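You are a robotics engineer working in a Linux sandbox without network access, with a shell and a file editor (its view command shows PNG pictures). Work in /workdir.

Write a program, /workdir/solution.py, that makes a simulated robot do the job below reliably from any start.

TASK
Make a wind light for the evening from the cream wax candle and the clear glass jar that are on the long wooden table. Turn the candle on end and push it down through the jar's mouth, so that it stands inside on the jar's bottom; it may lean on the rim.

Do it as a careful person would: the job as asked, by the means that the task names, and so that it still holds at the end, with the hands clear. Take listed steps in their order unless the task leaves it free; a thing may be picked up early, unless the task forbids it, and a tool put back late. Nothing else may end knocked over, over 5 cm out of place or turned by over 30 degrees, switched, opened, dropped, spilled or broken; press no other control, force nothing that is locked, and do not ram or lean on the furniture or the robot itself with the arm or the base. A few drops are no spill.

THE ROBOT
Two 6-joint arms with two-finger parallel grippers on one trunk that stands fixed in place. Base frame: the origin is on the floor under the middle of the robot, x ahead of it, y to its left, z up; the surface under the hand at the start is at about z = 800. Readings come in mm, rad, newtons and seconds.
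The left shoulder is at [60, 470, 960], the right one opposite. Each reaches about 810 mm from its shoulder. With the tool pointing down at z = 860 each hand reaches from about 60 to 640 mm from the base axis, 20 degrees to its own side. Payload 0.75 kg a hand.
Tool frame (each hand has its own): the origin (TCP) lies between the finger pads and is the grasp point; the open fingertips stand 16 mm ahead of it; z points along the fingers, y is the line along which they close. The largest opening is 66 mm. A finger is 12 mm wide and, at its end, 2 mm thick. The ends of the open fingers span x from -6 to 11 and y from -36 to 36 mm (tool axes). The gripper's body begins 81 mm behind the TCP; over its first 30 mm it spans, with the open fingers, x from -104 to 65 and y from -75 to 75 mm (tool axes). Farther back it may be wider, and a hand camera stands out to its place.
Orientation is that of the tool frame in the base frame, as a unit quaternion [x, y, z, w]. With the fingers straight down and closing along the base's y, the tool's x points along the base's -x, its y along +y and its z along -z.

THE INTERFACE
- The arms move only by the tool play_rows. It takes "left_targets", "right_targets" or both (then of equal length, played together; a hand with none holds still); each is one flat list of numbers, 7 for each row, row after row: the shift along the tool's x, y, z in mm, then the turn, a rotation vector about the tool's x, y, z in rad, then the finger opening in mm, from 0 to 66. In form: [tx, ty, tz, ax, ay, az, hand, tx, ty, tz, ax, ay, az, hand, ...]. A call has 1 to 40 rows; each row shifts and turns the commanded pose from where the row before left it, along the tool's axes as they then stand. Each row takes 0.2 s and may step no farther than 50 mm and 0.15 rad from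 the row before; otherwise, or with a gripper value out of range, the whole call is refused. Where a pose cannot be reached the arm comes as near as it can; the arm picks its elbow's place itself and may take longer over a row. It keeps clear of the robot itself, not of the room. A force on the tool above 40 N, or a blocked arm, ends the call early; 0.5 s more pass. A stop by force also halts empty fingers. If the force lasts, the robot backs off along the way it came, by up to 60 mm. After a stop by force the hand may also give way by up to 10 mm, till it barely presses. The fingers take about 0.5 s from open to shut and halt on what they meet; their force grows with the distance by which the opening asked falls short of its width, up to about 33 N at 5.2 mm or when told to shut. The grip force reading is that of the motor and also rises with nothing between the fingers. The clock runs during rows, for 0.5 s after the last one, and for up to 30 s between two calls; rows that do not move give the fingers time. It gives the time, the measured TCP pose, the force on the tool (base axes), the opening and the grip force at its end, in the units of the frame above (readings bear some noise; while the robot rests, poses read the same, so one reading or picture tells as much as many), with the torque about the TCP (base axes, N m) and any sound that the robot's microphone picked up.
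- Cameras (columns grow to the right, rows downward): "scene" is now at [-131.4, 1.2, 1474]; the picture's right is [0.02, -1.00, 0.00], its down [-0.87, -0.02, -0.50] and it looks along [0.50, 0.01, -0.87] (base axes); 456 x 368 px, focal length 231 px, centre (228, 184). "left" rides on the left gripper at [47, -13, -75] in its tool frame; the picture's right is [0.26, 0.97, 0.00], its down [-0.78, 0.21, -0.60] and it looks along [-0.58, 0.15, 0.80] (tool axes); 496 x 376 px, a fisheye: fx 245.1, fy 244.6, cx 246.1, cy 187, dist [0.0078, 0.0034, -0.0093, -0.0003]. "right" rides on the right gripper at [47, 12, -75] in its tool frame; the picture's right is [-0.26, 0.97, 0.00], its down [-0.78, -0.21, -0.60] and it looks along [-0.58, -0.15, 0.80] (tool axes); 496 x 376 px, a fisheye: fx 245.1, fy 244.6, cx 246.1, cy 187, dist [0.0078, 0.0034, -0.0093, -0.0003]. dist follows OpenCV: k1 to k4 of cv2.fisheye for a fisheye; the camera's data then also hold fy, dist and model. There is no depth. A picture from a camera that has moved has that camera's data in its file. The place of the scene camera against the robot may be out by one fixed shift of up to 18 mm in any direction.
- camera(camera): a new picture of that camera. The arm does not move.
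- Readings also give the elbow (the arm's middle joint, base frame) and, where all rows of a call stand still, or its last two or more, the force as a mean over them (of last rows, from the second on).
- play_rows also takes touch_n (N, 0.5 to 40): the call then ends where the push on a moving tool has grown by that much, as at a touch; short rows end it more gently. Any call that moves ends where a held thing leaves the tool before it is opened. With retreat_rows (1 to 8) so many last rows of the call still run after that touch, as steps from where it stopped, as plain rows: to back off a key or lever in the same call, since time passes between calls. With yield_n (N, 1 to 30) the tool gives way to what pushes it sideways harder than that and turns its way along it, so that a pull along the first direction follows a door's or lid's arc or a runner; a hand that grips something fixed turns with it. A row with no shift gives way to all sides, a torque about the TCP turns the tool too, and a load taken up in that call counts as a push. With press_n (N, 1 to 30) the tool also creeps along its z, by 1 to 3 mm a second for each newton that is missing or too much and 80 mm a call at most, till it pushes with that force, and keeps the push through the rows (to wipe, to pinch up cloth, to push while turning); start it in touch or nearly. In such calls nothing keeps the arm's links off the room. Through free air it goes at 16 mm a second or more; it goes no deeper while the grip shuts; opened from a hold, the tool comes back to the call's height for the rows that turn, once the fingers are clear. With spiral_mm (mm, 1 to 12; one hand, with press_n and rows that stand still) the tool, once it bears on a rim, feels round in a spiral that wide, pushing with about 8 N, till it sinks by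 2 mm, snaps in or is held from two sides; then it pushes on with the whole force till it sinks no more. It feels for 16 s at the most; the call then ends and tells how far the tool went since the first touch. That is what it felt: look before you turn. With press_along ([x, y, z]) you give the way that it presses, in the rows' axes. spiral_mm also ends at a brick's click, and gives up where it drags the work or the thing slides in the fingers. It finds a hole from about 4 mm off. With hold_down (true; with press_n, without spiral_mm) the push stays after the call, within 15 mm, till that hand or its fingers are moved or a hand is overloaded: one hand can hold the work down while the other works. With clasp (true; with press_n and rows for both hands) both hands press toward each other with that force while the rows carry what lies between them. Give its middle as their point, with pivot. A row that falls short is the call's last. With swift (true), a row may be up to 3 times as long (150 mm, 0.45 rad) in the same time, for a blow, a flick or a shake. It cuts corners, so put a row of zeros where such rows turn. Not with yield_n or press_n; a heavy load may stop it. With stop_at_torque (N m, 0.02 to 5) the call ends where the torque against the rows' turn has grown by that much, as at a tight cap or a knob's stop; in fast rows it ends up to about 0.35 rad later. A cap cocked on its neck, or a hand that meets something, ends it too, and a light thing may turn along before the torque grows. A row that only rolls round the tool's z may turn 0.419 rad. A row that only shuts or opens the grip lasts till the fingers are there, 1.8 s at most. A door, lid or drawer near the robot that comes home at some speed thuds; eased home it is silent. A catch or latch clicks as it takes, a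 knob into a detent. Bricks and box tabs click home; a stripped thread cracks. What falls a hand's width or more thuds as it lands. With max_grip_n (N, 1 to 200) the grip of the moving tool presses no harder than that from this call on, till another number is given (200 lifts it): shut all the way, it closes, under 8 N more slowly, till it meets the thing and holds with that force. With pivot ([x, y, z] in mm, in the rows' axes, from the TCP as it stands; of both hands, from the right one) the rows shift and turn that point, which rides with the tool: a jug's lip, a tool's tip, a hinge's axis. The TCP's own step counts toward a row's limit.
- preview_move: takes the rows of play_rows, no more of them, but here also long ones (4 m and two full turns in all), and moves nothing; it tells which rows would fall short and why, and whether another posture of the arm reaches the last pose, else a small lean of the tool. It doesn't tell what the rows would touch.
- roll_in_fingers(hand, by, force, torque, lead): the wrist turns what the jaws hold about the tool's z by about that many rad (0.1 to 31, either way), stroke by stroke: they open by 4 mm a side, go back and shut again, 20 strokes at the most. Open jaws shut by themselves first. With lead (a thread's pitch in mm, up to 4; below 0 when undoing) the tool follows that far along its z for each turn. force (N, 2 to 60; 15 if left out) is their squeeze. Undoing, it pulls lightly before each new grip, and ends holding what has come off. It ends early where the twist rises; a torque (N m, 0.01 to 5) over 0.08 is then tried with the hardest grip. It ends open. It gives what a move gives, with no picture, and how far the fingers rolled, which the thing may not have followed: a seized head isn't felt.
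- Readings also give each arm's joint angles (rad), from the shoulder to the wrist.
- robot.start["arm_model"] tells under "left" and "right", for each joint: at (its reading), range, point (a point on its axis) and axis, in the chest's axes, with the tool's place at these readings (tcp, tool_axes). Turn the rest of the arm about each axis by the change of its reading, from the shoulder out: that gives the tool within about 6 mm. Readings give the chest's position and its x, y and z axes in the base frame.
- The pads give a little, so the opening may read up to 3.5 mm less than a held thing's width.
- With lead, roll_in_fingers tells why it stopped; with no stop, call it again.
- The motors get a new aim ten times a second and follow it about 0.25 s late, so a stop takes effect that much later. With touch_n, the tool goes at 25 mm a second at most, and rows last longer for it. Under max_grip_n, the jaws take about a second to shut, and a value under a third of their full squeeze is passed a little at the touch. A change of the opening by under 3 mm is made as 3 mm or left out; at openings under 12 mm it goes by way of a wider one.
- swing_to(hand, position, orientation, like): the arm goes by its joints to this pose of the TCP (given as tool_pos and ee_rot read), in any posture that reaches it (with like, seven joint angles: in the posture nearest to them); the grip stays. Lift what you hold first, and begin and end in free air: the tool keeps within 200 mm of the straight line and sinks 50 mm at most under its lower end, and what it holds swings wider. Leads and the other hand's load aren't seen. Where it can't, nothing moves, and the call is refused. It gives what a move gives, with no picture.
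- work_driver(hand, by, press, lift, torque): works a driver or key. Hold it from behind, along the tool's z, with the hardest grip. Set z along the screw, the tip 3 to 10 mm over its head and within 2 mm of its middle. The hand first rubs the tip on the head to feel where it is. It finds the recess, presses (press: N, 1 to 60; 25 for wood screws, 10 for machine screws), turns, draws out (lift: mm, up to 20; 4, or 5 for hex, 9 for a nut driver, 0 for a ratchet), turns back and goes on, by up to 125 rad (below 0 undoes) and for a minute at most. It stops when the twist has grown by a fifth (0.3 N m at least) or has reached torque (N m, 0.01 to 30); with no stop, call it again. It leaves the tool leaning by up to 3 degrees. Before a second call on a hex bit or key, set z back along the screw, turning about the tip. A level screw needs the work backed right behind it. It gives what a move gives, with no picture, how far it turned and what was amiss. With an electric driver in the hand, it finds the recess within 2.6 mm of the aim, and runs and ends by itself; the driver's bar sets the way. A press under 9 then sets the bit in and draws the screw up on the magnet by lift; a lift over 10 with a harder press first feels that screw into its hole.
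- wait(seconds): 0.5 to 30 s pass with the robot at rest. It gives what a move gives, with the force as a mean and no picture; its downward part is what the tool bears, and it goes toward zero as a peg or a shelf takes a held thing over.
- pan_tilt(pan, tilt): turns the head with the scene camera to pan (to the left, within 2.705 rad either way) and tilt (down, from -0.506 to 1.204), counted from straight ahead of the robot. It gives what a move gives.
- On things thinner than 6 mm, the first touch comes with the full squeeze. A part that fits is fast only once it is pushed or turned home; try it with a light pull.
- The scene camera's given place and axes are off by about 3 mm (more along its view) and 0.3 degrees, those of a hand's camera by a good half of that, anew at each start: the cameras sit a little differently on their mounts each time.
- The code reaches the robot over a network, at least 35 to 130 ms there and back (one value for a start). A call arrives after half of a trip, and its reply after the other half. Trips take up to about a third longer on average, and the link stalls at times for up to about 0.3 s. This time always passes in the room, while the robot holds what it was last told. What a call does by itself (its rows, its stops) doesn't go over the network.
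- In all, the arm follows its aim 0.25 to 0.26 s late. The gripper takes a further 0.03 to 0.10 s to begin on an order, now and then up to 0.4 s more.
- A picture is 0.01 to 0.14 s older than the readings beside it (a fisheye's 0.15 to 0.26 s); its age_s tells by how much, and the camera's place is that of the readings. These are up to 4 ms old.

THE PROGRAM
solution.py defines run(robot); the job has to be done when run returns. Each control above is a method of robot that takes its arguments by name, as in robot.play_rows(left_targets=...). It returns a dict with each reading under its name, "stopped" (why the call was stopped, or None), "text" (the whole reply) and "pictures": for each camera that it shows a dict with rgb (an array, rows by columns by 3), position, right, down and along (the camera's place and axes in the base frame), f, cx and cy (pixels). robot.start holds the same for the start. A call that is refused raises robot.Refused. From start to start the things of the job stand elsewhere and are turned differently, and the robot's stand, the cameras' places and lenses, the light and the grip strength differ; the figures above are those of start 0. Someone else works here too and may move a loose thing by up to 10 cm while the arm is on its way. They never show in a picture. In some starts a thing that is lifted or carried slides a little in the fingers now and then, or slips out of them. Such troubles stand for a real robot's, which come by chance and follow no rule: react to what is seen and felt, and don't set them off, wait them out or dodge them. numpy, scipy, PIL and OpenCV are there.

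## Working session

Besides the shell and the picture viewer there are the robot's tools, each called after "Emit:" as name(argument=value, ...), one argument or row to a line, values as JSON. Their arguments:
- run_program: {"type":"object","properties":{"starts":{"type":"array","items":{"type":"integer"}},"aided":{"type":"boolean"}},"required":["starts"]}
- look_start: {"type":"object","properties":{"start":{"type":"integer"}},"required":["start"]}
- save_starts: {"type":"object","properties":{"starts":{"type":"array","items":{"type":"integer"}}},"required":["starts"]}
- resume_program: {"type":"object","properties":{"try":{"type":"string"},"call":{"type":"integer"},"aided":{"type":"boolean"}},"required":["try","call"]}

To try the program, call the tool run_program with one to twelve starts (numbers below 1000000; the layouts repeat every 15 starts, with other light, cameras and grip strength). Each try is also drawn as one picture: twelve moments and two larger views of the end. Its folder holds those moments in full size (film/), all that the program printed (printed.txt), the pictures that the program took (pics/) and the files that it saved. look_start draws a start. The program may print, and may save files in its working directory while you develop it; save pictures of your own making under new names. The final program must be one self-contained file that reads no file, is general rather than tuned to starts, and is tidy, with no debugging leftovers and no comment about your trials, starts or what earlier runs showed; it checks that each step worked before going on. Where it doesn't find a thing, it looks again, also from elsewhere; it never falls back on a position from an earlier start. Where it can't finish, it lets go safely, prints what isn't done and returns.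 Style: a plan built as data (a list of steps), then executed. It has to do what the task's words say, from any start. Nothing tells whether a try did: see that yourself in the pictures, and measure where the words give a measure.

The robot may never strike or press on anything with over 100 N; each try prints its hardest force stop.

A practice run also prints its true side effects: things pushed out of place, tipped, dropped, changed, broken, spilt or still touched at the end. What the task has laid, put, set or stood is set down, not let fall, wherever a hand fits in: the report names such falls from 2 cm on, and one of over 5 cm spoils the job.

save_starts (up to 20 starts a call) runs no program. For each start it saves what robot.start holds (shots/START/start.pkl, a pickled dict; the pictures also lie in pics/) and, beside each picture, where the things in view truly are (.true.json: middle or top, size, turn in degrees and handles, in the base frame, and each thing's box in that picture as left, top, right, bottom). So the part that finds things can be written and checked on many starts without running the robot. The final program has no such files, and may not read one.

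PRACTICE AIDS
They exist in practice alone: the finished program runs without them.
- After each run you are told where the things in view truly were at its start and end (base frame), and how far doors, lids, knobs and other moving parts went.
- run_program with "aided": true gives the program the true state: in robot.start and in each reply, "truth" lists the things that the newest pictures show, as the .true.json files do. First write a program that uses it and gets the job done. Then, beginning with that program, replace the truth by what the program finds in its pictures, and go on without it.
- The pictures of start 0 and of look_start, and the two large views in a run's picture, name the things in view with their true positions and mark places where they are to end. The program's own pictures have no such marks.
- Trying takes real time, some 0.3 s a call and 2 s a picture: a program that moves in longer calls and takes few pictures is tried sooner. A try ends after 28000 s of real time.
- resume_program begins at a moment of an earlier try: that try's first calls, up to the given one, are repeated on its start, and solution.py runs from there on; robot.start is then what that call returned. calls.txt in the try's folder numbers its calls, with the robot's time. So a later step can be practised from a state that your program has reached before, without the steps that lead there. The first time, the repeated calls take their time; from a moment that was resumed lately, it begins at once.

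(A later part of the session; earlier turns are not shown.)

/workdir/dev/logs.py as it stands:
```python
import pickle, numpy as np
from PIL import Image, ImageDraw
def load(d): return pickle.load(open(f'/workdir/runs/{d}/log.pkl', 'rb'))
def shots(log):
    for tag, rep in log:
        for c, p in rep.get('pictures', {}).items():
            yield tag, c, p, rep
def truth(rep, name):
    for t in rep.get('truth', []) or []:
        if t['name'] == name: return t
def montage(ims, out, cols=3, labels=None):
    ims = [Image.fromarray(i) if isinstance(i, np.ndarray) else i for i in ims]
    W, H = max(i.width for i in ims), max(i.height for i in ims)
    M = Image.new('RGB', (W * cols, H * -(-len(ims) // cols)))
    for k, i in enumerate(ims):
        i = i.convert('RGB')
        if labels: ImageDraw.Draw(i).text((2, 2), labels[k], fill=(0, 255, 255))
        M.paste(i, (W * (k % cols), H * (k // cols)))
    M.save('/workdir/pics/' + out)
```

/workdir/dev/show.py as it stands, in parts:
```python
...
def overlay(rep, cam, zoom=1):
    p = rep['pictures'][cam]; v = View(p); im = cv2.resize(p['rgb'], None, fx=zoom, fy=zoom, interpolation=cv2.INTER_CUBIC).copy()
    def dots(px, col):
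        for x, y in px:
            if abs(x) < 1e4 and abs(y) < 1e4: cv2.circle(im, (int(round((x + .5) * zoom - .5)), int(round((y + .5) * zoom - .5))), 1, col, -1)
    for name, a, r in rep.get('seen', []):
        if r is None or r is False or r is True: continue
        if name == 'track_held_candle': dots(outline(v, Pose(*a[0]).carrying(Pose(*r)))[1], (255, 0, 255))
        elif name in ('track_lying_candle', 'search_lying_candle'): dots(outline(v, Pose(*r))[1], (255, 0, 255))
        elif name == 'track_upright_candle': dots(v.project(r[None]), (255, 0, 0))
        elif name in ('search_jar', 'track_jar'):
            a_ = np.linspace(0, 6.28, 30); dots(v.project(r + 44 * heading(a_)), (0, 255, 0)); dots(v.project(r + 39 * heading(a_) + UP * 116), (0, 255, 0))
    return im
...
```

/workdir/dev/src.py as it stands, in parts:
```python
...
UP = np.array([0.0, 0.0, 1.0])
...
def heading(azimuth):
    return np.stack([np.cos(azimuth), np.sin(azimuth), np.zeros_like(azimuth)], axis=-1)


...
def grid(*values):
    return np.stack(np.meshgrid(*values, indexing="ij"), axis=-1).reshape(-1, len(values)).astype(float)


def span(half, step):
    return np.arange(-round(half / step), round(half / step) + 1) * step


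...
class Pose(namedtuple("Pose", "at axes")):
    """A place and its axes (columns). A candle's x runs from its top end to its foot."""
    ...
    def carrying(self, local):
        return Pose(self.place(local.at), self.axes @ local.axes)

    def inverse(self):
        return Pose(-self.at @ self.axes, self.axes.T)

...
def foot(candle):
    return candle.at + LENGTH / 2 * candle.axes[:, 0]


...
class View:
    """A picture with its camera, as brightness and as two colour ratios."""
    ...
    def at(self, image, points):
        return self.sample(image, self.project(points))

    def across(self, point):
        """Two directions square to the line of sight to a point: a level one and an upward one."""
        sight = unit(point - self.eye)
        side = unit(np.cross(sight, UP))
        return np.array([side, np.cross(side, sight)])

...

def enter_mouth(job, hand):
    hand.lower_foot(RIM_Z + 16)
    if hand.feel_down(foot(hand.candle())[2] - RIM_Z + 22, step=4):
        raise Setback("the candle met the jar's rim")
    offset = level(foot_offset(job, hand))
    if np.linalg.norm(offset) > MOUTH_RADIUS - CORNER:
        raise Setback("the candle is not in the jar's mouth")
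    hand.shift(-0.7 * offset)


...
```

```bash
cd /workdir && for k in 3 7 10; do echo "=== $k"; grep -B9 -A1 "Setback: the candle slipped" runs/009_start$k/out.txt | cut -c1-190; done; echo; grep -B3 "gone from" runs/009_start3/out.txt runs/009_start1/out.txt -h | cut -c1-230
```

```text
=== 3
  play r 1 t 28.2 [ 350.  -299.6  820.2] lag [3.4 0.7 4.8] F [2.4, 1.9, 6.8] w 45.9
  play r 1 t 29.0 [ 350.  -299.6  818.3] lag [3.4 0.7 4.4] F [2.9, 1.7, 7.8] w 45.9
## grip_candle call 26 ['right']
    track_lying_candle [27] <[ 403.6 -275.4  809.6] x[90. 43. -2.]> [array([ 90., 100., 100.,  29.])] 0.0s
  play r 3 t 30.6 [ 350.1 -299.9  817.9] lag [3.5 0.4 4. ] F [3.5, 1.2, 10.8] w 18.6
## lift_candle call 29 ['right']
  play r 6 t 32.6 [ 342.1 -304.5  859.4] lag [-4.5 -4.2 -9.5] F [-0.6, -1.0, -11.1] w 18.6
    track_held_candle [31] <[-55.1  -0.7  23.4] x[-96.  -0.  27.]> [] 0.3s
  play r 6 t 35.5 [ 345.2 -302.2  971.1] lag [0. 0. 0.] F [2.0, 1.8, 3.2] w 0.0
Setback: the candle slipped out of the fingers.
## draw_back call 32 []
=== 7
  play l 1 t 79.9 [298.9  12.2 825.1] lag [ 2.8 -1.6  5.4] F [1.0, -1.9, 6.1] w 45.9
  play l 1 t 80.7 [298.8  12.2 824.2] lag [ 2.6 -1.7  6. ] F [1.1, -3.2, 6.4] w 45.9
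## grip_candle call 73 ['left']
    track_lying_candle [74] <[328.4 -39.2 811.5] x[ 46. -89.   0.]> [array([ 85., 100., 100.,  21.])] 0.0s
  play l 3 t 82.2 [298.7  12.2 824. ] lag [ 2.5 -1.7  5.8] F [-0.7, -1.6, 6.5] w 18.8
## lift_candle call 76 ['left']
  play l 6 t 84.1 [295.1  19.9 851.8] lag [ -1.1   6.  -21.4] F [0.3, 0.9, -9.9] w 18.5
    track_held_candle [78] <[-55.1   0.5  24.6] x[-98.   2.  21.]> [] 0.2s
  play l 7 t 86.2 [294.7  18.5 916. ] lag [0. 0. 0.] F [1.5, -4.3, 1.9] w 0.0
Setback: the candle slipped out of the fingers.
## draw_back call 79 []
=== 10
  play r 1 t 25.1 [ 367.9 -200.6  824.3] lag [2.  3.3 6.8] F [1.2, 2.0, 6.4] w 45.8
  play r 1 t 25.9 [ 368.1 -200.5  822.4] lag [2.1 3.3 6.4] F [1.9, 2.2, 7.4] w 45.8
  play r 1 t 26.6 [ 368.2 -200.4  821.4] lag [2.2 3.4 6.9] F [1.4, 1.8, 6.4] w 45.8
  play r 1 t 27.4 [ 368.2 -200.5  819.4] lag [2.3 3.2 6.4] F [1.6, 2.2, 6.5] w 45.8
## grip_candle call 27 ['right']
    track_lying_candle [28] <[ 423.7 -226.   806.7] x[ 91. -41.  -5.]> [array([ 92., 100., 100.,   8.]), array([ 46., 100.,  33.,  23.]), array([67.,  0., 89., 21.])] 0.0s
  play r 3 t 28.8 [ 368.1 -200.7  818.9] lag [2.2 3.  5.9] F [-3.8, -3.2, 5.0] w 18.5
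## lift_candle call 30 ['right']
  play r 6 t 31.1 [ 363.7 -205.9  856.7] lag [0. 0. 0.] F [4.1, 5.3, 1.1] w 0.0
Setback: the candle slipped out of the fingers.
## draw_back call 31 []
--
  play r 1 t 54.4 [ 361.7 -207.4  821.6] lag [1.9 2.5 6.6] F [1.4, 1.4, 6.8] w 45.8
  play r 1 t 55.1 [ 361.9 -207.4  820. ] lag [2.1 2.5 6.5] F [1.1, 1.0, 5.6] w 45.8
## grip_candle call 54 ['right']
    track_lying_candle [55] None [array([ 65., 100.,  67.,  18.]), array([ 65., 100.,  67.,  18.]), array([ 65., 100.,  67.,  18.])] 0.0s
  play r 3 t 56.6 [ 362.3 -207.8  819.6] lag [2.5 2.1 6.1] F [4.0, 3.9, 7.1] w 18.5
## lift_candle call 57 ['right']
  play r 6 t 58.4 [ 357.  -214.   856.9] lag [ -2.8  -4.1 -11.6] F [0.1, -0.5, -10.4] w 18.5
    track_held_candle [59] None [] 0.3s
  play r 6 t 61.1 [ 358.9 -211.9  975.9] lag [0. 0. 0.] F [2.0, 0.3, -0.4] w 0.0
Setback: the candle slipped out of the fingers.
## draw_back call 60 []

    track_lying_candle [40] <[ 372.3 -291.1  812.6] x[90. 43. -6.]> [array([ 98., 100.,  56.,  66.]), array([ 98., 100.,  56.,  66.]), array([ 98., 100.,  56.,  66.])] 0.1s
  play r 3 t 46.5 [ 320.  -315.7  850.1] lag [2.4 1.4 4.3] F [1.3, 0.0, 6.1] w 45.9
    track_lying_candle [42] None [array([52.,  0., 56., 26.]), array([46.,  0., 89., 17.]), array([50.,  0., 89., 16.])] 0.1s
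Setback: the candle has gone from under the hand.
--
## close_in call 48 ['right', '0.12217304763960307']
  play r 5 t 56.6 [ 330.4 -419.6  895. ] lag [1.8 0.4 4.4] F [2.6, -0.5, 6.0] w 66.0
    track_lying_candle [50] None [array([100., 100.,  33.,  63.]), array([100., 100.,  33.,  63.]), array([100., 100.,  33.,  63.])] 0.0s
Setback: the candle has gone from under the hand.
--
## close_in call 56 ['right', '0.12217304763960307']
  play r 5 t 66.1 [ 330.5 -418.1  895.4] lag [1.9 1.1 4.1] F [2.5, -1.0, 6.2] w 66.0
    track_lying_candle [58] None [array([100., 100.,  33.,  61.]), array([100., 100.,  33.,  61.]), array([100., 100.,  33.,  61.])] 0.0s
Setback: the candle has gone from under the hand.
--
    track_lying_candle [10] <[419.   57.3 808.5] x[-20. -98.  -4.]> [array([ 96., 100., 100.,  50.])] 0.0s
  play l 2 t 17.7 [428.1 119.3 826.9] lag [  1.1   2.8 -12.1] F [15.8, -12.1, -3.3] w 45.9
    track_lying_candle [12] None [array([35.,  0., 44., 10.]), array([ 6.,  0., 22.,  6.]), array([15.,  0., 44.,  3.])] 0.0s
Setback: the candle has gone from under the hand.
```

View /workdir/runs/009_start3/film.png

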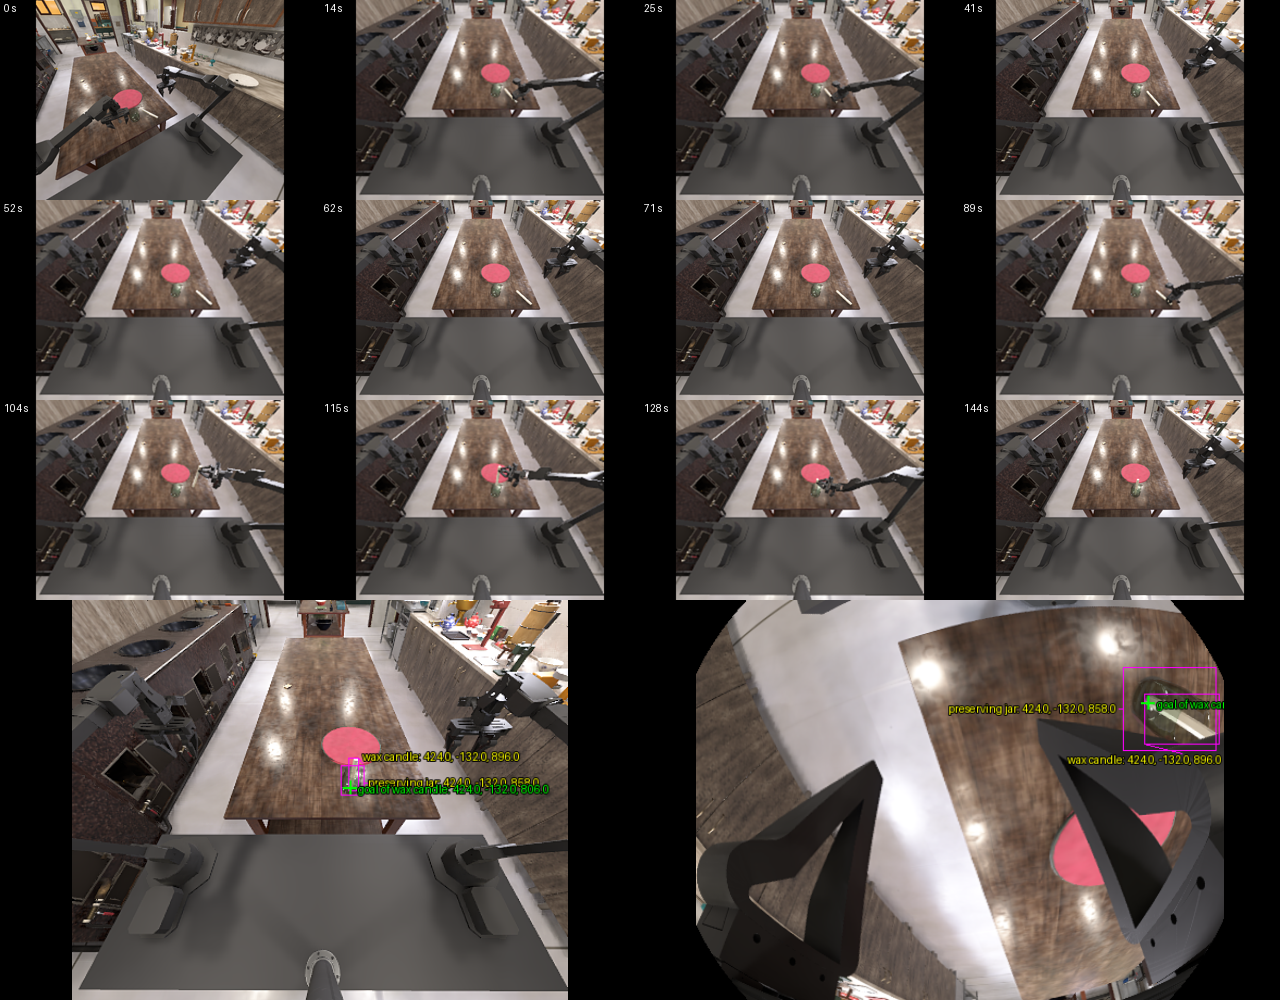

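```bash
cd /workdir && cat > dev/t8.py <<'EOF'
import sys, glob, os; sys.path.insert(0, '/workdir/dev')
from show import *
np.set_printoptions(precision=1, suppress=True, linewidth=200)
for d in sorted(glob.glob(f'runs/{sys.argv[1]}_*'), key=lambda x: int(x.split('start')[1])):
    log = logs.load(os.path.basename(d))
    for n, (tag, rep) in enumerate(log):
        if tag == 'grip_candle' and rep['call'] == 'play_rows':
            side = list(rep['kw'])[0].split('_')[0]
            zs = []; k = n
            while log[k][0] in ('grip_candle', 'reach_table'):
                zs.append(log[k][1][f'{side}_tool_pos'][2]); k -= 1
            zs = zs[::-1]; touch = min(zs[:int(np.argmax(zs))] or [0])
            tool = Pose(np.array(rep[f'{side}_tool_pos']), Rotation.from_quat(rep[f'{side}_ee_rot']).as_matrix())
            c0 = [r for nm, a, r in log[n - 1][1].get('seen', []) if nm == 'track_lying_candle']
            if not c0 or c0[0] is None: c0 = [a[0] for nm, a, r in log[n - 1][1]['seen']]
            h = tool.inverse().carrying(Pose(*c0[0])); dep = lambda h: 16 - (h.at[2] - h.at[0] * h.axes[2, 0] / h.axes[0, 0])
            hs = [(a[1], r) for k in range(n, min(n + 5, len(log))) for nm, a, r in log[k][1].get('seen', []) if nm == 'track_held_candle']
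            slip = any(log[k][1][f'{side}_grip_width'] < 5 for k in range(n, min(n + 7, len(log))))
            print(d[9:], side[0], 'touch', touch, 'above', round(zs[-1] - touch, 1), 'F', rep[f'{side}_force'], 'y', h.at[1].round(1), 'depth', dep(h).round(1), [dep(Pose(*x)).round(1) if x else None for x in (hs[0] if hs else ())], 'w', rep[f'{side}_grip_width'], rep[f'{side}_grip_force'], 'SLIP' * slip)
EOF
python dev/t8.py 009; grep -i -h "slip\|left the\|thud\|sound" runs/009_start{3,7,10}/out.txt | head; python - <<'EOF'
import sys; sys.path.insert(0,'/workdir/dev')
import logs
for d in ('009_start3','009_start7','009_start10'):
    for n,(t,r) in enumerate(logs.load(d)):
        if r.get('stopped') and r['call']=='play_rows': print(d,n,[l for l in r['text'].splitlines() if not l.startswith(('left','right','clock','chest','head'))])
EOF
```

```text
start0 r touch 817.7 above 1.0 F [2.9, 1.3, 11.0] y -0.9 depth 6.2 [np.float64(6.3), np.float64(6.3)] w 18.6 32.8 
start1 l touch 816.5 above 2.1 F [3.8, -1.8, 7.1] y -0.9 depth 8.5 [np.float64(9.0), None] w 18.5 33.3 
start2 r touch 818.0 above 1.9 F [4.4, 3.7, 9.9] y 1.0 depth 6.2 [np.float64(6.1), np.float64(6.1)] w 18.7 27.8 
start3 r touch 817.5 above 0.4 F [3.5, 1.2, 10.8] y -0.7 depth 8.6 [np.float64(8.2), np.float64(8.2)] w 18.6 24.5 SLIP
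start3 r touch 817.5 above 2.3 F [-0.1, -0.6, 5.5] y -1.6 depth 8.1 [np.float64(7.6), np.float64(7.6)] w 18.9 22.5 
start4 r touch 818.7 above 0.7 F [5.0, 2.7, 6.1] y -1.0 depth 8.5 [np.float64(8.5), np.float64(8.5)] w 18.6 28.5 
start5 r touch 0 above 816.7 F [-0.7, 0.1, 6.3] y -1.8 depth 10.9 [np.float64(10.9), np.float64(10.8)] w 18.7 23.0 
start6 r touch 815.0 above 1.4 F [-6.7, -4.2, 4.7] y -0.2 depth 4.0 [np.float64(3.6), np.float64(3.6)] w 18.6 28.5 
start7 r touch 815.0 above 1.2 F [-0.5, -2.4, 6.2] y 4.1 depth 5.8 [np.float64(5.7), np.float64(5.7)] w 18.8 28.9 
start7 l touch 821.8 above 2.2 F [-0.7, -1.6, 6.5] y 2.9 depth 2.9 [np.float64(3.5), np.float64(3.5)] w 18.8 29.1 SLIP
start7 l touch 821.6 above 0.8 F [0.0, -1.1, 7.3] y 3.2 depth 4.3 [np.float64(4.9), np.float64(4.9)] w 18.8 29.1 
start8 r touch 813.9 above 1.5 F [-0.7, 0.0, 8.6] y 2.1 depth 5.4 [np.float64(5.6), np.float64(5.6)] w 18.8 24.4 
start9 r touch 817.9 above 0.6 F [-7.9, -3.4, 3.8] y -1.0 depth 6.8 [np.float64(6.5), np.float64(6.5)] w 18.5 33.0 
start10 r touch 817.7 above 1.2 F [-3.8, -3.2, 5.0] y -0.2 depth 6.5 [] w 18.5 30.8 SLIP
start10 r touch 817.7 above 1.9 F [4.0, 3.9, 7.1] y -0.9 depth 3.4 [np.float64(6.2), None] w 18.5 31.1 SLIP
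start10 r touch 820.9 above 2.0 F [-7.3, -2.9, 5.6] y 0.4 depth 7.3 [np.float64(6.9), np.float64(6.9)] w 18.5 31.3 
start11 r touch 816.3 above 1.5 F [5.9, -0.1, 8.3] y 0.5 depth 10.3 [np.float64(9.7), np.float64(9.7)] w 18.6 32.8 
Setback: the candle slipped out of the fingers.
Setback: the candle slipped out of the fingers.
Setback: the candle slipped out of the fingers.
Setback: the candle slipped out of the fingers.
009_start3 32 ['stopped in row 6 (right hand): the held thing left the tool; the commanded pose is now the measured one']
009_start7 79 ['stopped in row 4 (left hand): the held thing left the tool; the commanded pose is now the measured one']
009_start10 31 ['stopped in row 6 (right hand): the held thing left the tool; the commanded pose is now the measured one']
009_start10 60 ['stopped in row 6 (right hand): the held thing left the tool; the commanded pose is now the measured one']
```

```bash
cd /workdir && python - <<'EOF'
import sys; sys.path.insert(0,'dev')
from show import *
ims, lab = [], []
for d, ns in (('009_start10', (55, 57, 59)), ('009_start3', (42, 50, 58)), ('009_start1', (8, 10, 12))):
    log = logs.load(d)
    for n in ns:
        rep = log[n][1]; c = list(rep['pictures'])[0]
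        ims.append(overlay(rep, c)); lab.append(f'{d} {n}')
        t = logs.truth(rep, 'wax candle'); print(d, n, t and (t['centre'], t['yaw'], t['tilt']))
logs.montage(ims, 'm.png', 3, lab)
EOF
sed -n 8,24p runs/009_start1/out.txt | cut -c1-170
```

```text
009_start10 55 ([420.0, -229.0, 809.0], 155.0, 0)
009_start10 57 ([421.0, -229.0, 809.0], 155.0, 0)
009_start10 59 ([416.0, -237.0, 846.0], 155.0, 2)
009_start3 42 ([385.0, -386.0, 809.0], 31.0, 0)
009_start3 50 ([385.0, -386.0, 809.0], 31.0, 0)
009_start3 58 ([385.0, -386.0, 809.0], 31.0, 0)
009_start1 8 ([440.0, 45.0, 809.0], 79.0, 0)
009_start1 10 ([391.0, 72.0, 809.0], 80.0, 0)
009_start1 12 ([387.0, 73.0, 809.0], 82.0, 0)
## hover_over_candle call 4 ['left', '<[450.7  34.6 808.7] x[-18. -98.  -0.]>', '0.24434609527920614']
  play l 23 t 13.2 [474.  161.9 963.1] lag [0.3 3.  0.2] F [-17.7, 11.3, -3.7] w 65.9
    track_lying_candle [6] <[439.7  52.6 814.8] x[-20. -98.  -7.]> [array([ 98.,  67., 100.,  60.]), array([94., 44., 56., 64.]), array([ 98.,  67., 100.,  60.])] 0.1s
## close_in call 6 ['left', '0.24434609527920614']
  play l 5 t 15.1 [454.4 109.2 893.6] lag [3.  0.9 5.9] F [2.1, -0.8, 5.1] w 65.9
    track_lying_candle [8] <[437.8  49.  811.8] x[-20. -98.  -6.]> [array([ 94., 100., 100.,  52.])] 0.0s
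  play l 3 t 16.5 [450.9 106.7 850.8] lag [ 4.  -0.3  6.6] F [3.9, -3.0, 4.9] w 45.9
    track_lying_candle [10] <[419.   57.3 808.5] x[-20. -98.  -4.]> [array([ 96., 100., 100.,  50.])] 0.0s
  play l 2 t 17.7 [428.1 119.3 826.9] lag [  1.1   2.8 -12.1] F [15.8, -12.1, -3.3] w 45.9
    track_lying_candle [12] None [array([35.,  0., 44., 10.]), array([ 6.,  0., 22.,  6.]), array([15.,  0., 44.,  3.])] 0.0s
Setback: the candle has gone from under the hand.
## draw_back call 12 []
  play l 11 t 20.8 [427.7 115.9 972.2] lag [  0.7  -0.6 -19.6] F [-2.6, 2.1, -9.2] w 45.9
## survey call 13 []
  play l 23 t 26.0 [ 334.3  427.4 1099.2] lag [ 4.2 -2.6 -0.8] F [12.8, -3.3, 5.9] w 65.9
    search_jar [16] [570.3 258.4 800. ] [] 0.2s
    candle_in_jar [16] False [array([ 77.,  67., 100.,   4.]), array([ 62., 100.,  89.,   2.]), array([ 73.,  56., 100.,  -2.])] 0.1s
```

View /workdir/pics/m.png

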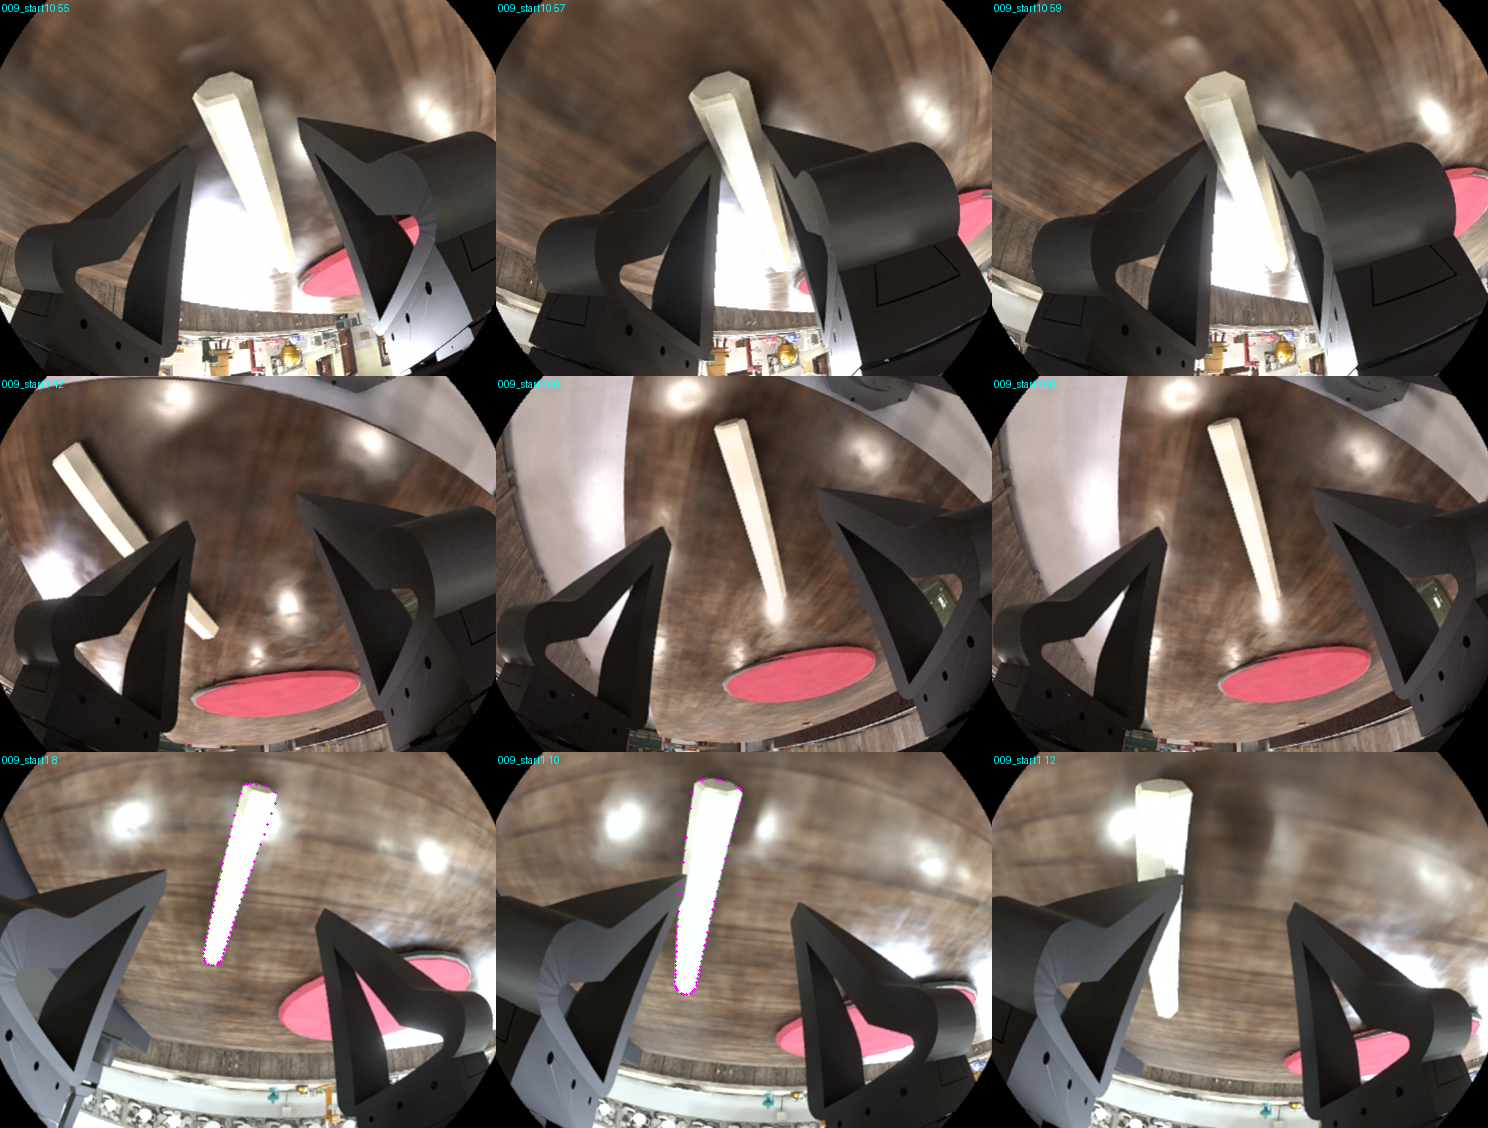

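```bash
cd /workdir && cat > dev/t9.py <<'EOF'
import sys, glob, os; sys.path.insert(0, '/workdir/dev')
from show import *
np.set_printoptions(precision=1, suppress=True, linewidth=200)
ims, lab = [], []
for d in sorted(glob.glob(f'runs/{sys.argv[1]}_*'), key=lambda x: int(x.split('start')[1])):
    log = logs.load(os.path.basename(d))
    ns = [n for n, (tag, rep) in enumerate(log) if tag == 'centre_over_mouth' and rep['call'] == 'camera' and 'scene' not in rep['pictures']]
    for n in ns[-1:]:
        rep = log[n][1]; c = list(rep['pictures'])[0]; v = View(rep['pictures'][c])
        g = np.dstack([np.clip((v.green + 0.05) * 1200, 0, 255).astype(np.uint8)] * 3)
        ims.append(cv2.resize(np.hstack([rep['pictures'][c]['rgb'][220:, 150:340], g[220:, 150:340]]), None, fx=1.3, fy=1.3)); lab.append(f'{d[9:]} {n}')
logs.montage(ims, 'm.png', 3, lab)
EOF
python dev/t9.py 009; grep -h -A1 "foot_offset" runs/009_start*/out.txt | grep -v "^--" | paste - - | sed -e 's/\[array.*s\t/ /' | cut -c1-170
```

```text
    foot_offset [] [ -2.2  -4.1 169.2]        truth [411.0, 69.0, 1060.0] 89 -100.0 [970.0, 1150.0] [414.0, 71.0, 806.0] kin foot [414.   66.4 969.3]
    foot_offset [] [-5.4 -4.6 90.6]        truth [411.0, 69.0, 979.0] 89 -79.0 [888.0, 1069.0] [414.0, 71.0, 806.0] kin foot [414.9  69.1 891.1]
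    foot_offset [] [ 11.7  -9.7 170.9]        truth [572.0, 259.0, 1063.0] 90 72.0 [973.0, 1153.0] [561.0, 269.0, 806.0] kin foot [566.8 260.2 969.7]
    foot_offset [] [  2.7  -3.2 158.2]        truth [567.0, 265.0, 1051.0] 89 4.0 [961.0, 1141.0] [561.0, 269.0, 806.0] kin foot [560.6 267.1 957.4]
    foot_offset [] [11.2 -2.9 94.6]        truth [568.0, 265.0, 986.0] 91 150.0 [896.0, 1076.0] [561.0, 269.0, 806.0] kin foot [564.  265.8 893.3]
    foot_offset [] [-14.   -5.  169.1]        truth [446.0, 119.0, 1047.0] 92 -90.0 [956.0, 1138.0] [447.0, 115.0, 806.0] kin foot [454.7 107.6 970.3]
    foot_offset [] [ -2.2   2.2 169.1]        truth [459.0, 127.0, 1047.0] 92 -89.0 [956.0, 1138.0] [447.0, 115.0, 806.0] kin foot [467.4 116.  970.5]
    foot_offset [] [-2.7  6.2 92.7]        truth [457.0, 129.0, 970.0] 91 -85.0 [880.0, 1061.0] [447.0, 115.0, 806.0] kin foot [469.2 118.8 894. ]
    foot_offset [] [  9.   -3.6 168.2]        truth [321.0, -63.0, 1063.0] 91 -152.0 [973.0, 1153.0] [317.0, -59.0, 806.0] kin foot [310.4 -67.  967.5]
    foot_offset [] [  3.5   2.  168.6]        truth [316.0, -57.0, 1063.0] 91 -156.0 [973.0, 1153.0] [317.0, -59.0, 806.0] kin foot [305.8 -60.1 967.9]
    foot_offset [] [ 4.4  2.7 91.8]        truth [318.0, -57.0, 985.0] 91 -154.0 [895.0, 1076.0] [317.0, -59.0, 806.0] kin foot [304.9 -59.1 891.2]
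    foot_offset [] [  6.1 -10.4 172.5]        truth [417.0, 72.0, 1058.0] 88 136.0 [968.0, 1149.0] [408.0, 77.0, 806.0] kin foot [413.4  71.7 972. ]
    foot_offset [] [  1.7  -0.5 172.9]        truth [411.0, 82.0, 1059.0] 88 135.0 [968.0, 1150.0] [408.0, 77.0, 806.0] kin foot [408.3  81.5 972.4]
    foot_offset [] [ 2.5  2.  91.2]        truth [412.0, 84.0, 976.0] 88 144.0 [886.0, 1067.0] [408.0, 77.0, 806.0] kin foot [410.5  85.6 890.8]
    foot_offset [] [ -2.4  -6.4 168.4]        truth [425.0, -138.0, 1056.0] 89 -81.0 [965.0, 1146.0] [424.0, -132.0, 806.0] kin foot [ 426.4 -142.4  968.3]
    foot_offset [] [ -1.6   1.3 168.7]        truth [426.0, -131.0, 1056.0] 89 -84.0 [966.0, 1146.0] [424.0, -132.0, 806.0] kin foot [ 427.9 -135.1  968.7]
    foot_offset [] [11.   4.3 91.3]        truth [429.0, -129.0, 977.0] 89 -62.0 [886.0, 1067.0] [424.0, -132.0, 806.0] kin foot [ 432.9 -132.8  890.7]
    foot_offset [] [ -7.1  -9.8 170.8]        truth [425.0, 21.0, 1056.0] 88 -107.0 [966.0, 1147.0] [424.0, 26.0, 806.0] kin foot [424.7  16.8 971.3]
    foot_offset [] [ -0.3  -0.8 170.7]        truth [432.0, 30.0, 1056.0] 89 -107.0 [966.0, 1147.0] [424.0, 26.0, 806.0] kin foot [432.2  26.4 971.3]
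    foot_offset [] [ 3.8  4.3 90.2]        truth [433.0, 34.0, 977.0] 89 -88.0 [886.0, 1067.0] [424.0, 26.0, 806.0] kin foot [434.9  31.1 890.6]
    foot_offset [] [ -9.3 -11.6 168.1]        truth [343.0, -31.0, 1051.0] 87 113.0 [960.0, 1142.0] [346.0, -25.0, 806.0] kin foot [350.1 -37.4 968.6]
    foot_offset [] [ -0.6  -0.1 167.4]        truth [352.0, -20.0, 1050.0] 87 111.0 [960.0, 1141.0] [346.0, -25.0, 806.0] kin foot [358.8 -26.  967.9]
    foot_offset [] [ 1.3  4.2 93. ]        truth [354.0, -16.0, 974.0] 87 116.0 [884.0, 1065.0] [346.0, -25.0, 806.0] kin foot [364.4 -22.3 893.7]
    foot_offset [] [ 17.9   6.1 169.7]        truth [396.0, 112.0, 1072.0] 92 -29.0 [981.0, 1162.0] [385.0, 110.0, 806.0] kin foot [387.2 118.6 968.2]
    foot_offset [] [  2.2   2.2 147.8]        truth [381.0, 110.0, 1051.0] 90 0.0 [960.0, 1141.0] [385.0, 110.0, 806.0] kin foot [372.4 115.1 946.5]
    foot_offset [] [ 4.1  5.9 94.9]        truth [385.0, 111.0, 996.0] 92 -37.0 [906.0, 1087.0] [385.0, 110.0, 806.0] kin foot [374.3 118.4 893.6]
    foot_offset [] [-10.8  12.6 167.7]        truth [480.0, 308.0, 1051.0] 86 78.0 [960.0, 1141.0] [483.0, 297.0, 806.0] kin foot [482.1 312.8 967.7]
    foot_offset [] [  0.3  -1.1 168.5]        truth [490.0, 294.0, 1052.0] 86 77.0 [961.0, 1142.0] [483.0, 297.0, 806.0] kin foot [491.8 299.  968.5]
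    foot_offset [] [ 0.4 -3.5 92.1]        truth [489.0, 291.0, 975.0] 86 69.0 [884.0, 1065.0] [483.0, 297.0, 806.0] kin foot [493.8 297.7 892.2]
    foot_offset [] [  8.6   6.9 176.3]        truth [275.0, 203.0, 1077.0] 92 136.0 [987.0, 1168.0] [264.0, 203.0, 806.0] kin foot [270.7 201.5 975.4]
    foot_offset [] [  0.5   1.  151.3]        truth [269.0, 201.0, 1052.0] 90 -171.0 [962.0, 1142.0] [264.0, 203.0, 806.0] kin foot [263.5 198.1 950.5]
    foot_offset [] [ 1.4  1.6 93. ]        truth [271.0, 202.0, 991.0] 91 149.0 [900.0, 1081.0] [264.0, 203.0, 806.0] kin foot [264.9 203.5 892.5]
    foot_offset [] [ 13.7  -2.7 173.3]        truth [338.0, 47.0, 1060.0] 90 -39.0 [970.0, 1151.0] [320.0, 48.0, 806.0] kin foot [339.9  47.1 972.3]
    foot_offset [] [  2.    1.4 164.2]        truth [327.0, 52.0, 1051.0] 89 -85.0 [961.0, 1141.0] [320.0, 48.0, 806.0] kin foot [328.9  51.7 963.3]
    foot_offset [] [ 3.8  7.5 94.2]        truth [327.0, 56.0, 982.0] 90 20.0 [892.0, 1072.0] [320.0, 48.0, 806.0] kin foot [330.4  56.4 893.5]
```

View /workdir/pics/m.png

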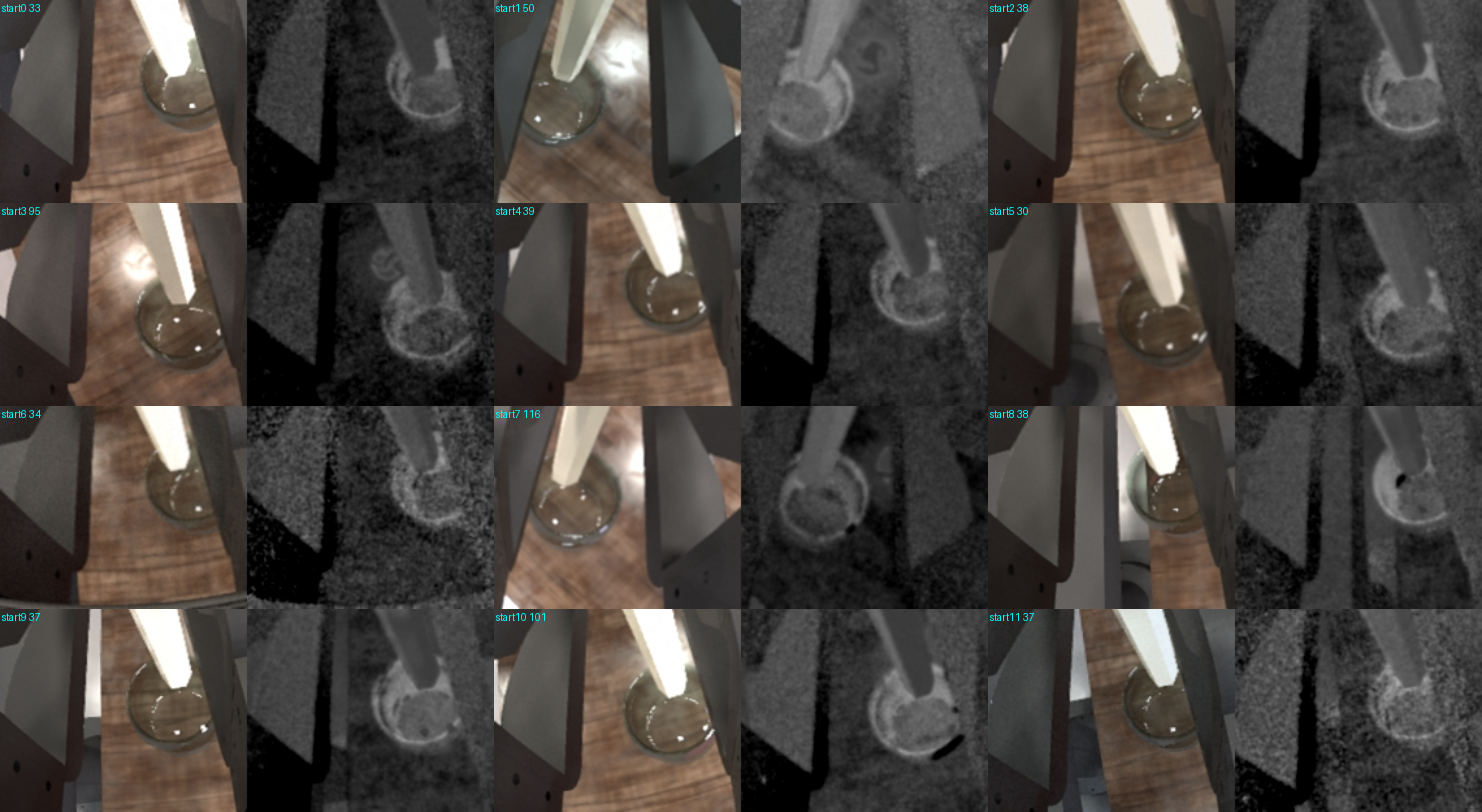

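```bash
cd /workdir && cat > dev/t10.py <<'EOF'
import sys, glob, os; sys.path.insert(0, '/workdir/dev')
from show import *
np.set_printoptions(precision=1, suppress=True, linewidth=200)
def disc(view, middle, R):
    steps = view.across(middle)
    def scores(centres, depths):
        ring = heading(np.linspace(0, 2 * np.pi, 32, endpoint=False))[:, :2] @ steps
        green = np.maximum(view.green, np.median(view.at(view.green, centres)) - 0.06)
        inside, outside = (np.mean([view.at(green, centres[:, None] + (R + s * d) * ring) for d in depths], axis=0) for s in (-1, 1))
        return np.tanh(np.maximum(inside - outside, -0.02) / 0.06).mean(axis=1)
    c = middle + grid(span(60, 2), span(60, 2)) @ steps
    s = scores(c, (2, 5, 8)); k = s.argmax()
    far = np.linalg.norm(c - c[k], axis=1) > 25
    return c[k], s[k], s[far].max()
rows = []
for d in sorted(glob.glob(f'runs/{sys.argv[1]}_*'), key=lambda x: int(x.split('start')[1])):
    log = logs.load(os.path.basename(d))
    jar = [r for t, rep in log if t == 'survey' for nm, a, r in rep.get('seen', []) if nm == 'search_jar'][-1]
    for n, (tag, rep) in enumerate(log):
        if tag in ('centre_over_mouth', 'enter_mouth') and rep['call'] == 'camera' and 'scene' not in rep['pictures']:
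            c = list(rep['pictures'])[0]; v = View(rep['pictures'][c]); nm, a, r = rep['seen'][0]
            e = Pose(*a[0]).carrying(Pose(*(r or a[1])))
            t = logs.truth(log[n + 1][1], 'wax candle'); tl, yw = np.radians([t['tilt'], t['yaw']])
            tf = np.array(t['centre']) + 90 * np.array([np.cos(yw) * np.cos(tl), np.sin(yw) * np.cos(tl), -np.sin(tl)])
            tj = np.array(logs.truth(log[4][1], 'jar')['top']) - UP * 6
            H, R = float(sys.argv[2]), float(sys.argv[3])
            m, s, s2 = disc(v, jar + UP * H, R); ac = v.across(m)
            err = ac @ (foot(e) - (m - UP * H)) - ac @ (tf - tj)
            seen = [r for nm, a, r in log[n + 1][1]['seen'] if nm == 'track_upright_candle'][0]
            sc = View(log[n + 1][1]['pictures']['scene']).across(seen)
            w = np.diag(1 / np.array([25.0, 25.0, 10.0]) ** 2); sg = sc.T @ sc / 3 ** 2; hg = ac.T @ ac / 5 ** 2
            o1 = np.linalg.solve(w + sg, w @ (foot(e) - jar) + sg @ (seen - jar))
            o2 = np.linalg.solve(w + sg + hg, w @ (foot(e) - jar) + sg @ (seen - jar) + hg @ (foot(e) - m + UP * H))
            o3 = np.linalg.solve(w + hg, w @ (foot(e) - jar) + hg @ (foot(e) - m + UP * H))
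            rows.append([tag[0] == 'c', s, s2, *err, *(np.linalg.norm((o - tf + tj)[:2]) for o in (o1, o2, o3))])
            if len(sys.argv) > 4: print(d[9:], n, tag[:5], f'{s:.2f} {s2:.2f}', err, o1 - tf + tj, o2 - tf + tj)
r = np.array(rows)
np.set_printoptions(precision=2)
for f in (1, 0): q = r[r[:, 0] == f][:, 1:]; print('mean', q.mean(0), 'max', np.abs(q).max(0), 'min s', q[:, 0].min().round(2))
EOF
python dev/t10.py 009 80 42 v; for p in "80 39" "80 45" "70 42" "90 42"; do echo $p; python dev/t10.py 009 $p; done
```

```text
start0 33 centr 0.29 0.17 [ 4.9 -6.3] [ 1.3 -0.5 -1. ] [ 4.9 -1.3 -4.3]
start0 48 enter 0.31 0.20 [ 5.4 -5. ] [-2.3 -0.9  1.2] [ 4.2 -0.9 -5.1]
start1 47 centr 0.32 0.16 [-4.  -0.1] [-0.7 -0.1 -1.2] [ 3.2  0.9 -3.5]
start1 50 centr 0.30 0.17 [-1.9  0.5] [-5.9  0.4 -2.1] [-0.   1.4 -5.5]
start1 65 enter 0.36 0.20 [-6.  -3.1] [ 1.5  1.4 -0.4] [ 4.9  3.  -3.1]
start2 35 centr 0.36 0.19 [ 11.1 -19.6] [-1.2 -7.6  4.9] [13.9 -7.7 -7.9]
start2 38 centr 0.36 0.15 [ 15.3 -17.7] [ 0.3 -7.7  4.4] [16.7 -6.5 -9.2]
start2 53 enter 0.37 0.20 [ 15.6 -15.9] [ 0.7 -6.9  5.5] [15.7 -5.5 -8.8]
start3 92 centr 0.36 0.21 [ 3.7 -7.8] [-3.8  1.2  2.5] [ 2.9 -2.3 -4. ]
start3 95 centr 0.35 0.20 [ 6.2 -5.8] [-3.8  1.9  2.8] [ 4.9 -1.6 -5. ]
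start3 110 enter 0.37 0.25 [ 10.2 -11.6] [4.7 2.8 4.8] [11.8 -2.2 -4.3]
start4 36 centr 0.29 0.15 [-1.1 -8.7] [-6.7 -1.8  4.3] [-0.6 -3.4 -1.4]
start4 39 centr 0.34 0.15 [-0.7 -9.6] [-7.3 -3.2  4.2] [ 0.4 -4.5 -2.5]
start4 54 enter 0.40 0.17 [ 6. -8.] [-4.9 -2.1  2.9] [ 5.4 -2.1 -6.8]
start5 27 centr 0.30 0.18 [ 11.1 -17.6] [-4.  -9.9  6.6] [  9.5 -12.2  -6.6]
start5 30 centr 0.37 0.19 [  8.4 -17.5] [-4.4 -9.5  6.8] [  8.8 -11.3  -5.8]
start5 44 enter 0.38 0.22 [ 10.5 -17.1] [-4.  -9.   8.2] [ 10.1 -10.4  -6.8]
start6 31 centr 0.38 0.19 [-6.2 -1.5] [  8.1   2.2 -11. ] [-3.2 -0.9 -1.6]
start6 34 centr 0.32 0.15 [ 6.3 -2.7] [  4.9   1.9 -12. ] [  5.9   2.  -12.8]
start6 54 enter 0.33 0.16 [ 3.1 -1.9] [  5.5   2.7 -10.1] [ 3.6  2.  -8.3]
start7 113 centr 0.29 0.16 [ -2.7 -17.7] [-9.  -4.5  6.4] [ 1.5  5.6 -4.9]
start7 116 centr 0.28 0.14 [ -2.5 -14.4] [-8.1 -4.3  6.4] [ 1.5  4.5 -3.3]
start7 130 enter 0.35 0.15 [-6.  -9.2] [-7.7 -3.3  6.7] [ 3.6  4.3 -4.3]
start8 35 centr 0.33 0.16 [0.1 4.1] [-5.4  8.7 -9.9] [ -3.9   8.5 -11.4]
start8 38 centr 0.32 0.15 [ 3.6 -1.1] [ -5.    2.7 -10.1] [  0.1   4.7 -15.7]
start8 59 enter 0.36 0.19 [ 4.1 -4.5] [-7.3  3.2 -7.6] [  0.    5.5 -16.5]
start9 34 centr 0.36 0.20 [ 3.1 -7.8] [-5.2 -1.8  4.1] [ 3.8 -1.9 -4.4]
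start9 37 centr 0.38 0.16 [11.2 -6.4] [-5.9 -1.1  3.9] [ 8.1  0.6 -9.2]
start9 50 enter 0.39 0.20 [11.5 -9.9] [-3.8 -0.6  3. ] [  9.2   0.5 -11. ]
start10 98 centr 0.35 0.18 [  2.6 -19.7] [-11.7 -11.9  11. ] [  0.6 -12.4   0.5]
start10 101 centr 0.45 0.20 [ -1.2 -15.7] [-12.8 -12.7  10.9] [ -0.9 -12.    1.4]
start10 115 enter 0.46 0.22 [  7.7 -11.3] [-11.3  -9.1  11.5] [ 6.  -6.4 -3.8]
start11 34 centr 0.27 0.27 [  5.5 -10. ] [ 3.  -0.2 -4.2] [ 7.4 -2.2 -9.2]
start11 37 centr 0.30 0.21 [ 5.  -5.1] [ 2.6 -0.5 -3.9] [ 5.2 -1.3 -6.7]
start11 52 enter 0.32 0.16 [ 3.7 -6.5] [ 1.5  0.1 -2.6] [ 4.4 -1.2 -6.5]
mean [ 0.33  0.18  3.38 -9.06  7.32  7.57 11.99] max [ 0.45  0.27 15.3  19.71 18.02 17.88 23.88] min s 0.27
mean [ 0.37  0.19  5.49 -8.65  6.2   8.06 11.95] max [ 0.46  0.25 15.6  17.08 14.49 16.61 22.89] min s 0.31
80 39
mean [ 0.33  0.19  4.69 -4.2   7.32  6.6  10.53] max [ 0.4   0.29 16.4  23.5  18.02 17.37 25.23] min s 0.26
mean [ 0.33  0.22  5.98 -8.43  6.2   8.97 14.33] max [ 0.41  0.3  14.65 27.46 14.49 17.26 31.74] min s 0.29
80 45
mean [ 0.34  0.18  0.84 -9.22  7.32  6.69 11.76] max [ 0.45  0.26 11.9  21.64 18.02 15.64 25.81] min s 0.29
mean [ 0.38  0.19  4.13 -8.7   6.2   6.45 10.52] max [ 0.52  0.25 10.63 18.61 14.49 14.48 23.76] min s 0.33
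70 42
mean [  0.32   0.18   3.6  -11.07   7.32   7.93  13.67] max [ 0.42  0.26 14.78 25.95 18.02 18.17 27.14] min s 0.27
mean [  0.34   0.2    6.51 -13.36   6.2   10.04  16.56] max [ 0.39  0.31 15.13 24.71 14.49 19.13 30.01] min s 0.28
90 42
mean [ 0.34  0.18  1.97 -6.22  7.32  6.33  9.98] max [ 0.45  0.27 13.85 17.63 18.02 16.57 21.74] min s 0.27
mean [ 0.38  0.19  4.9  -5.1   6.2   6.23  8.99] max [ 0.5   0.25 11.44 13.18 14.49 13.13 19.59] min s 0.33
```

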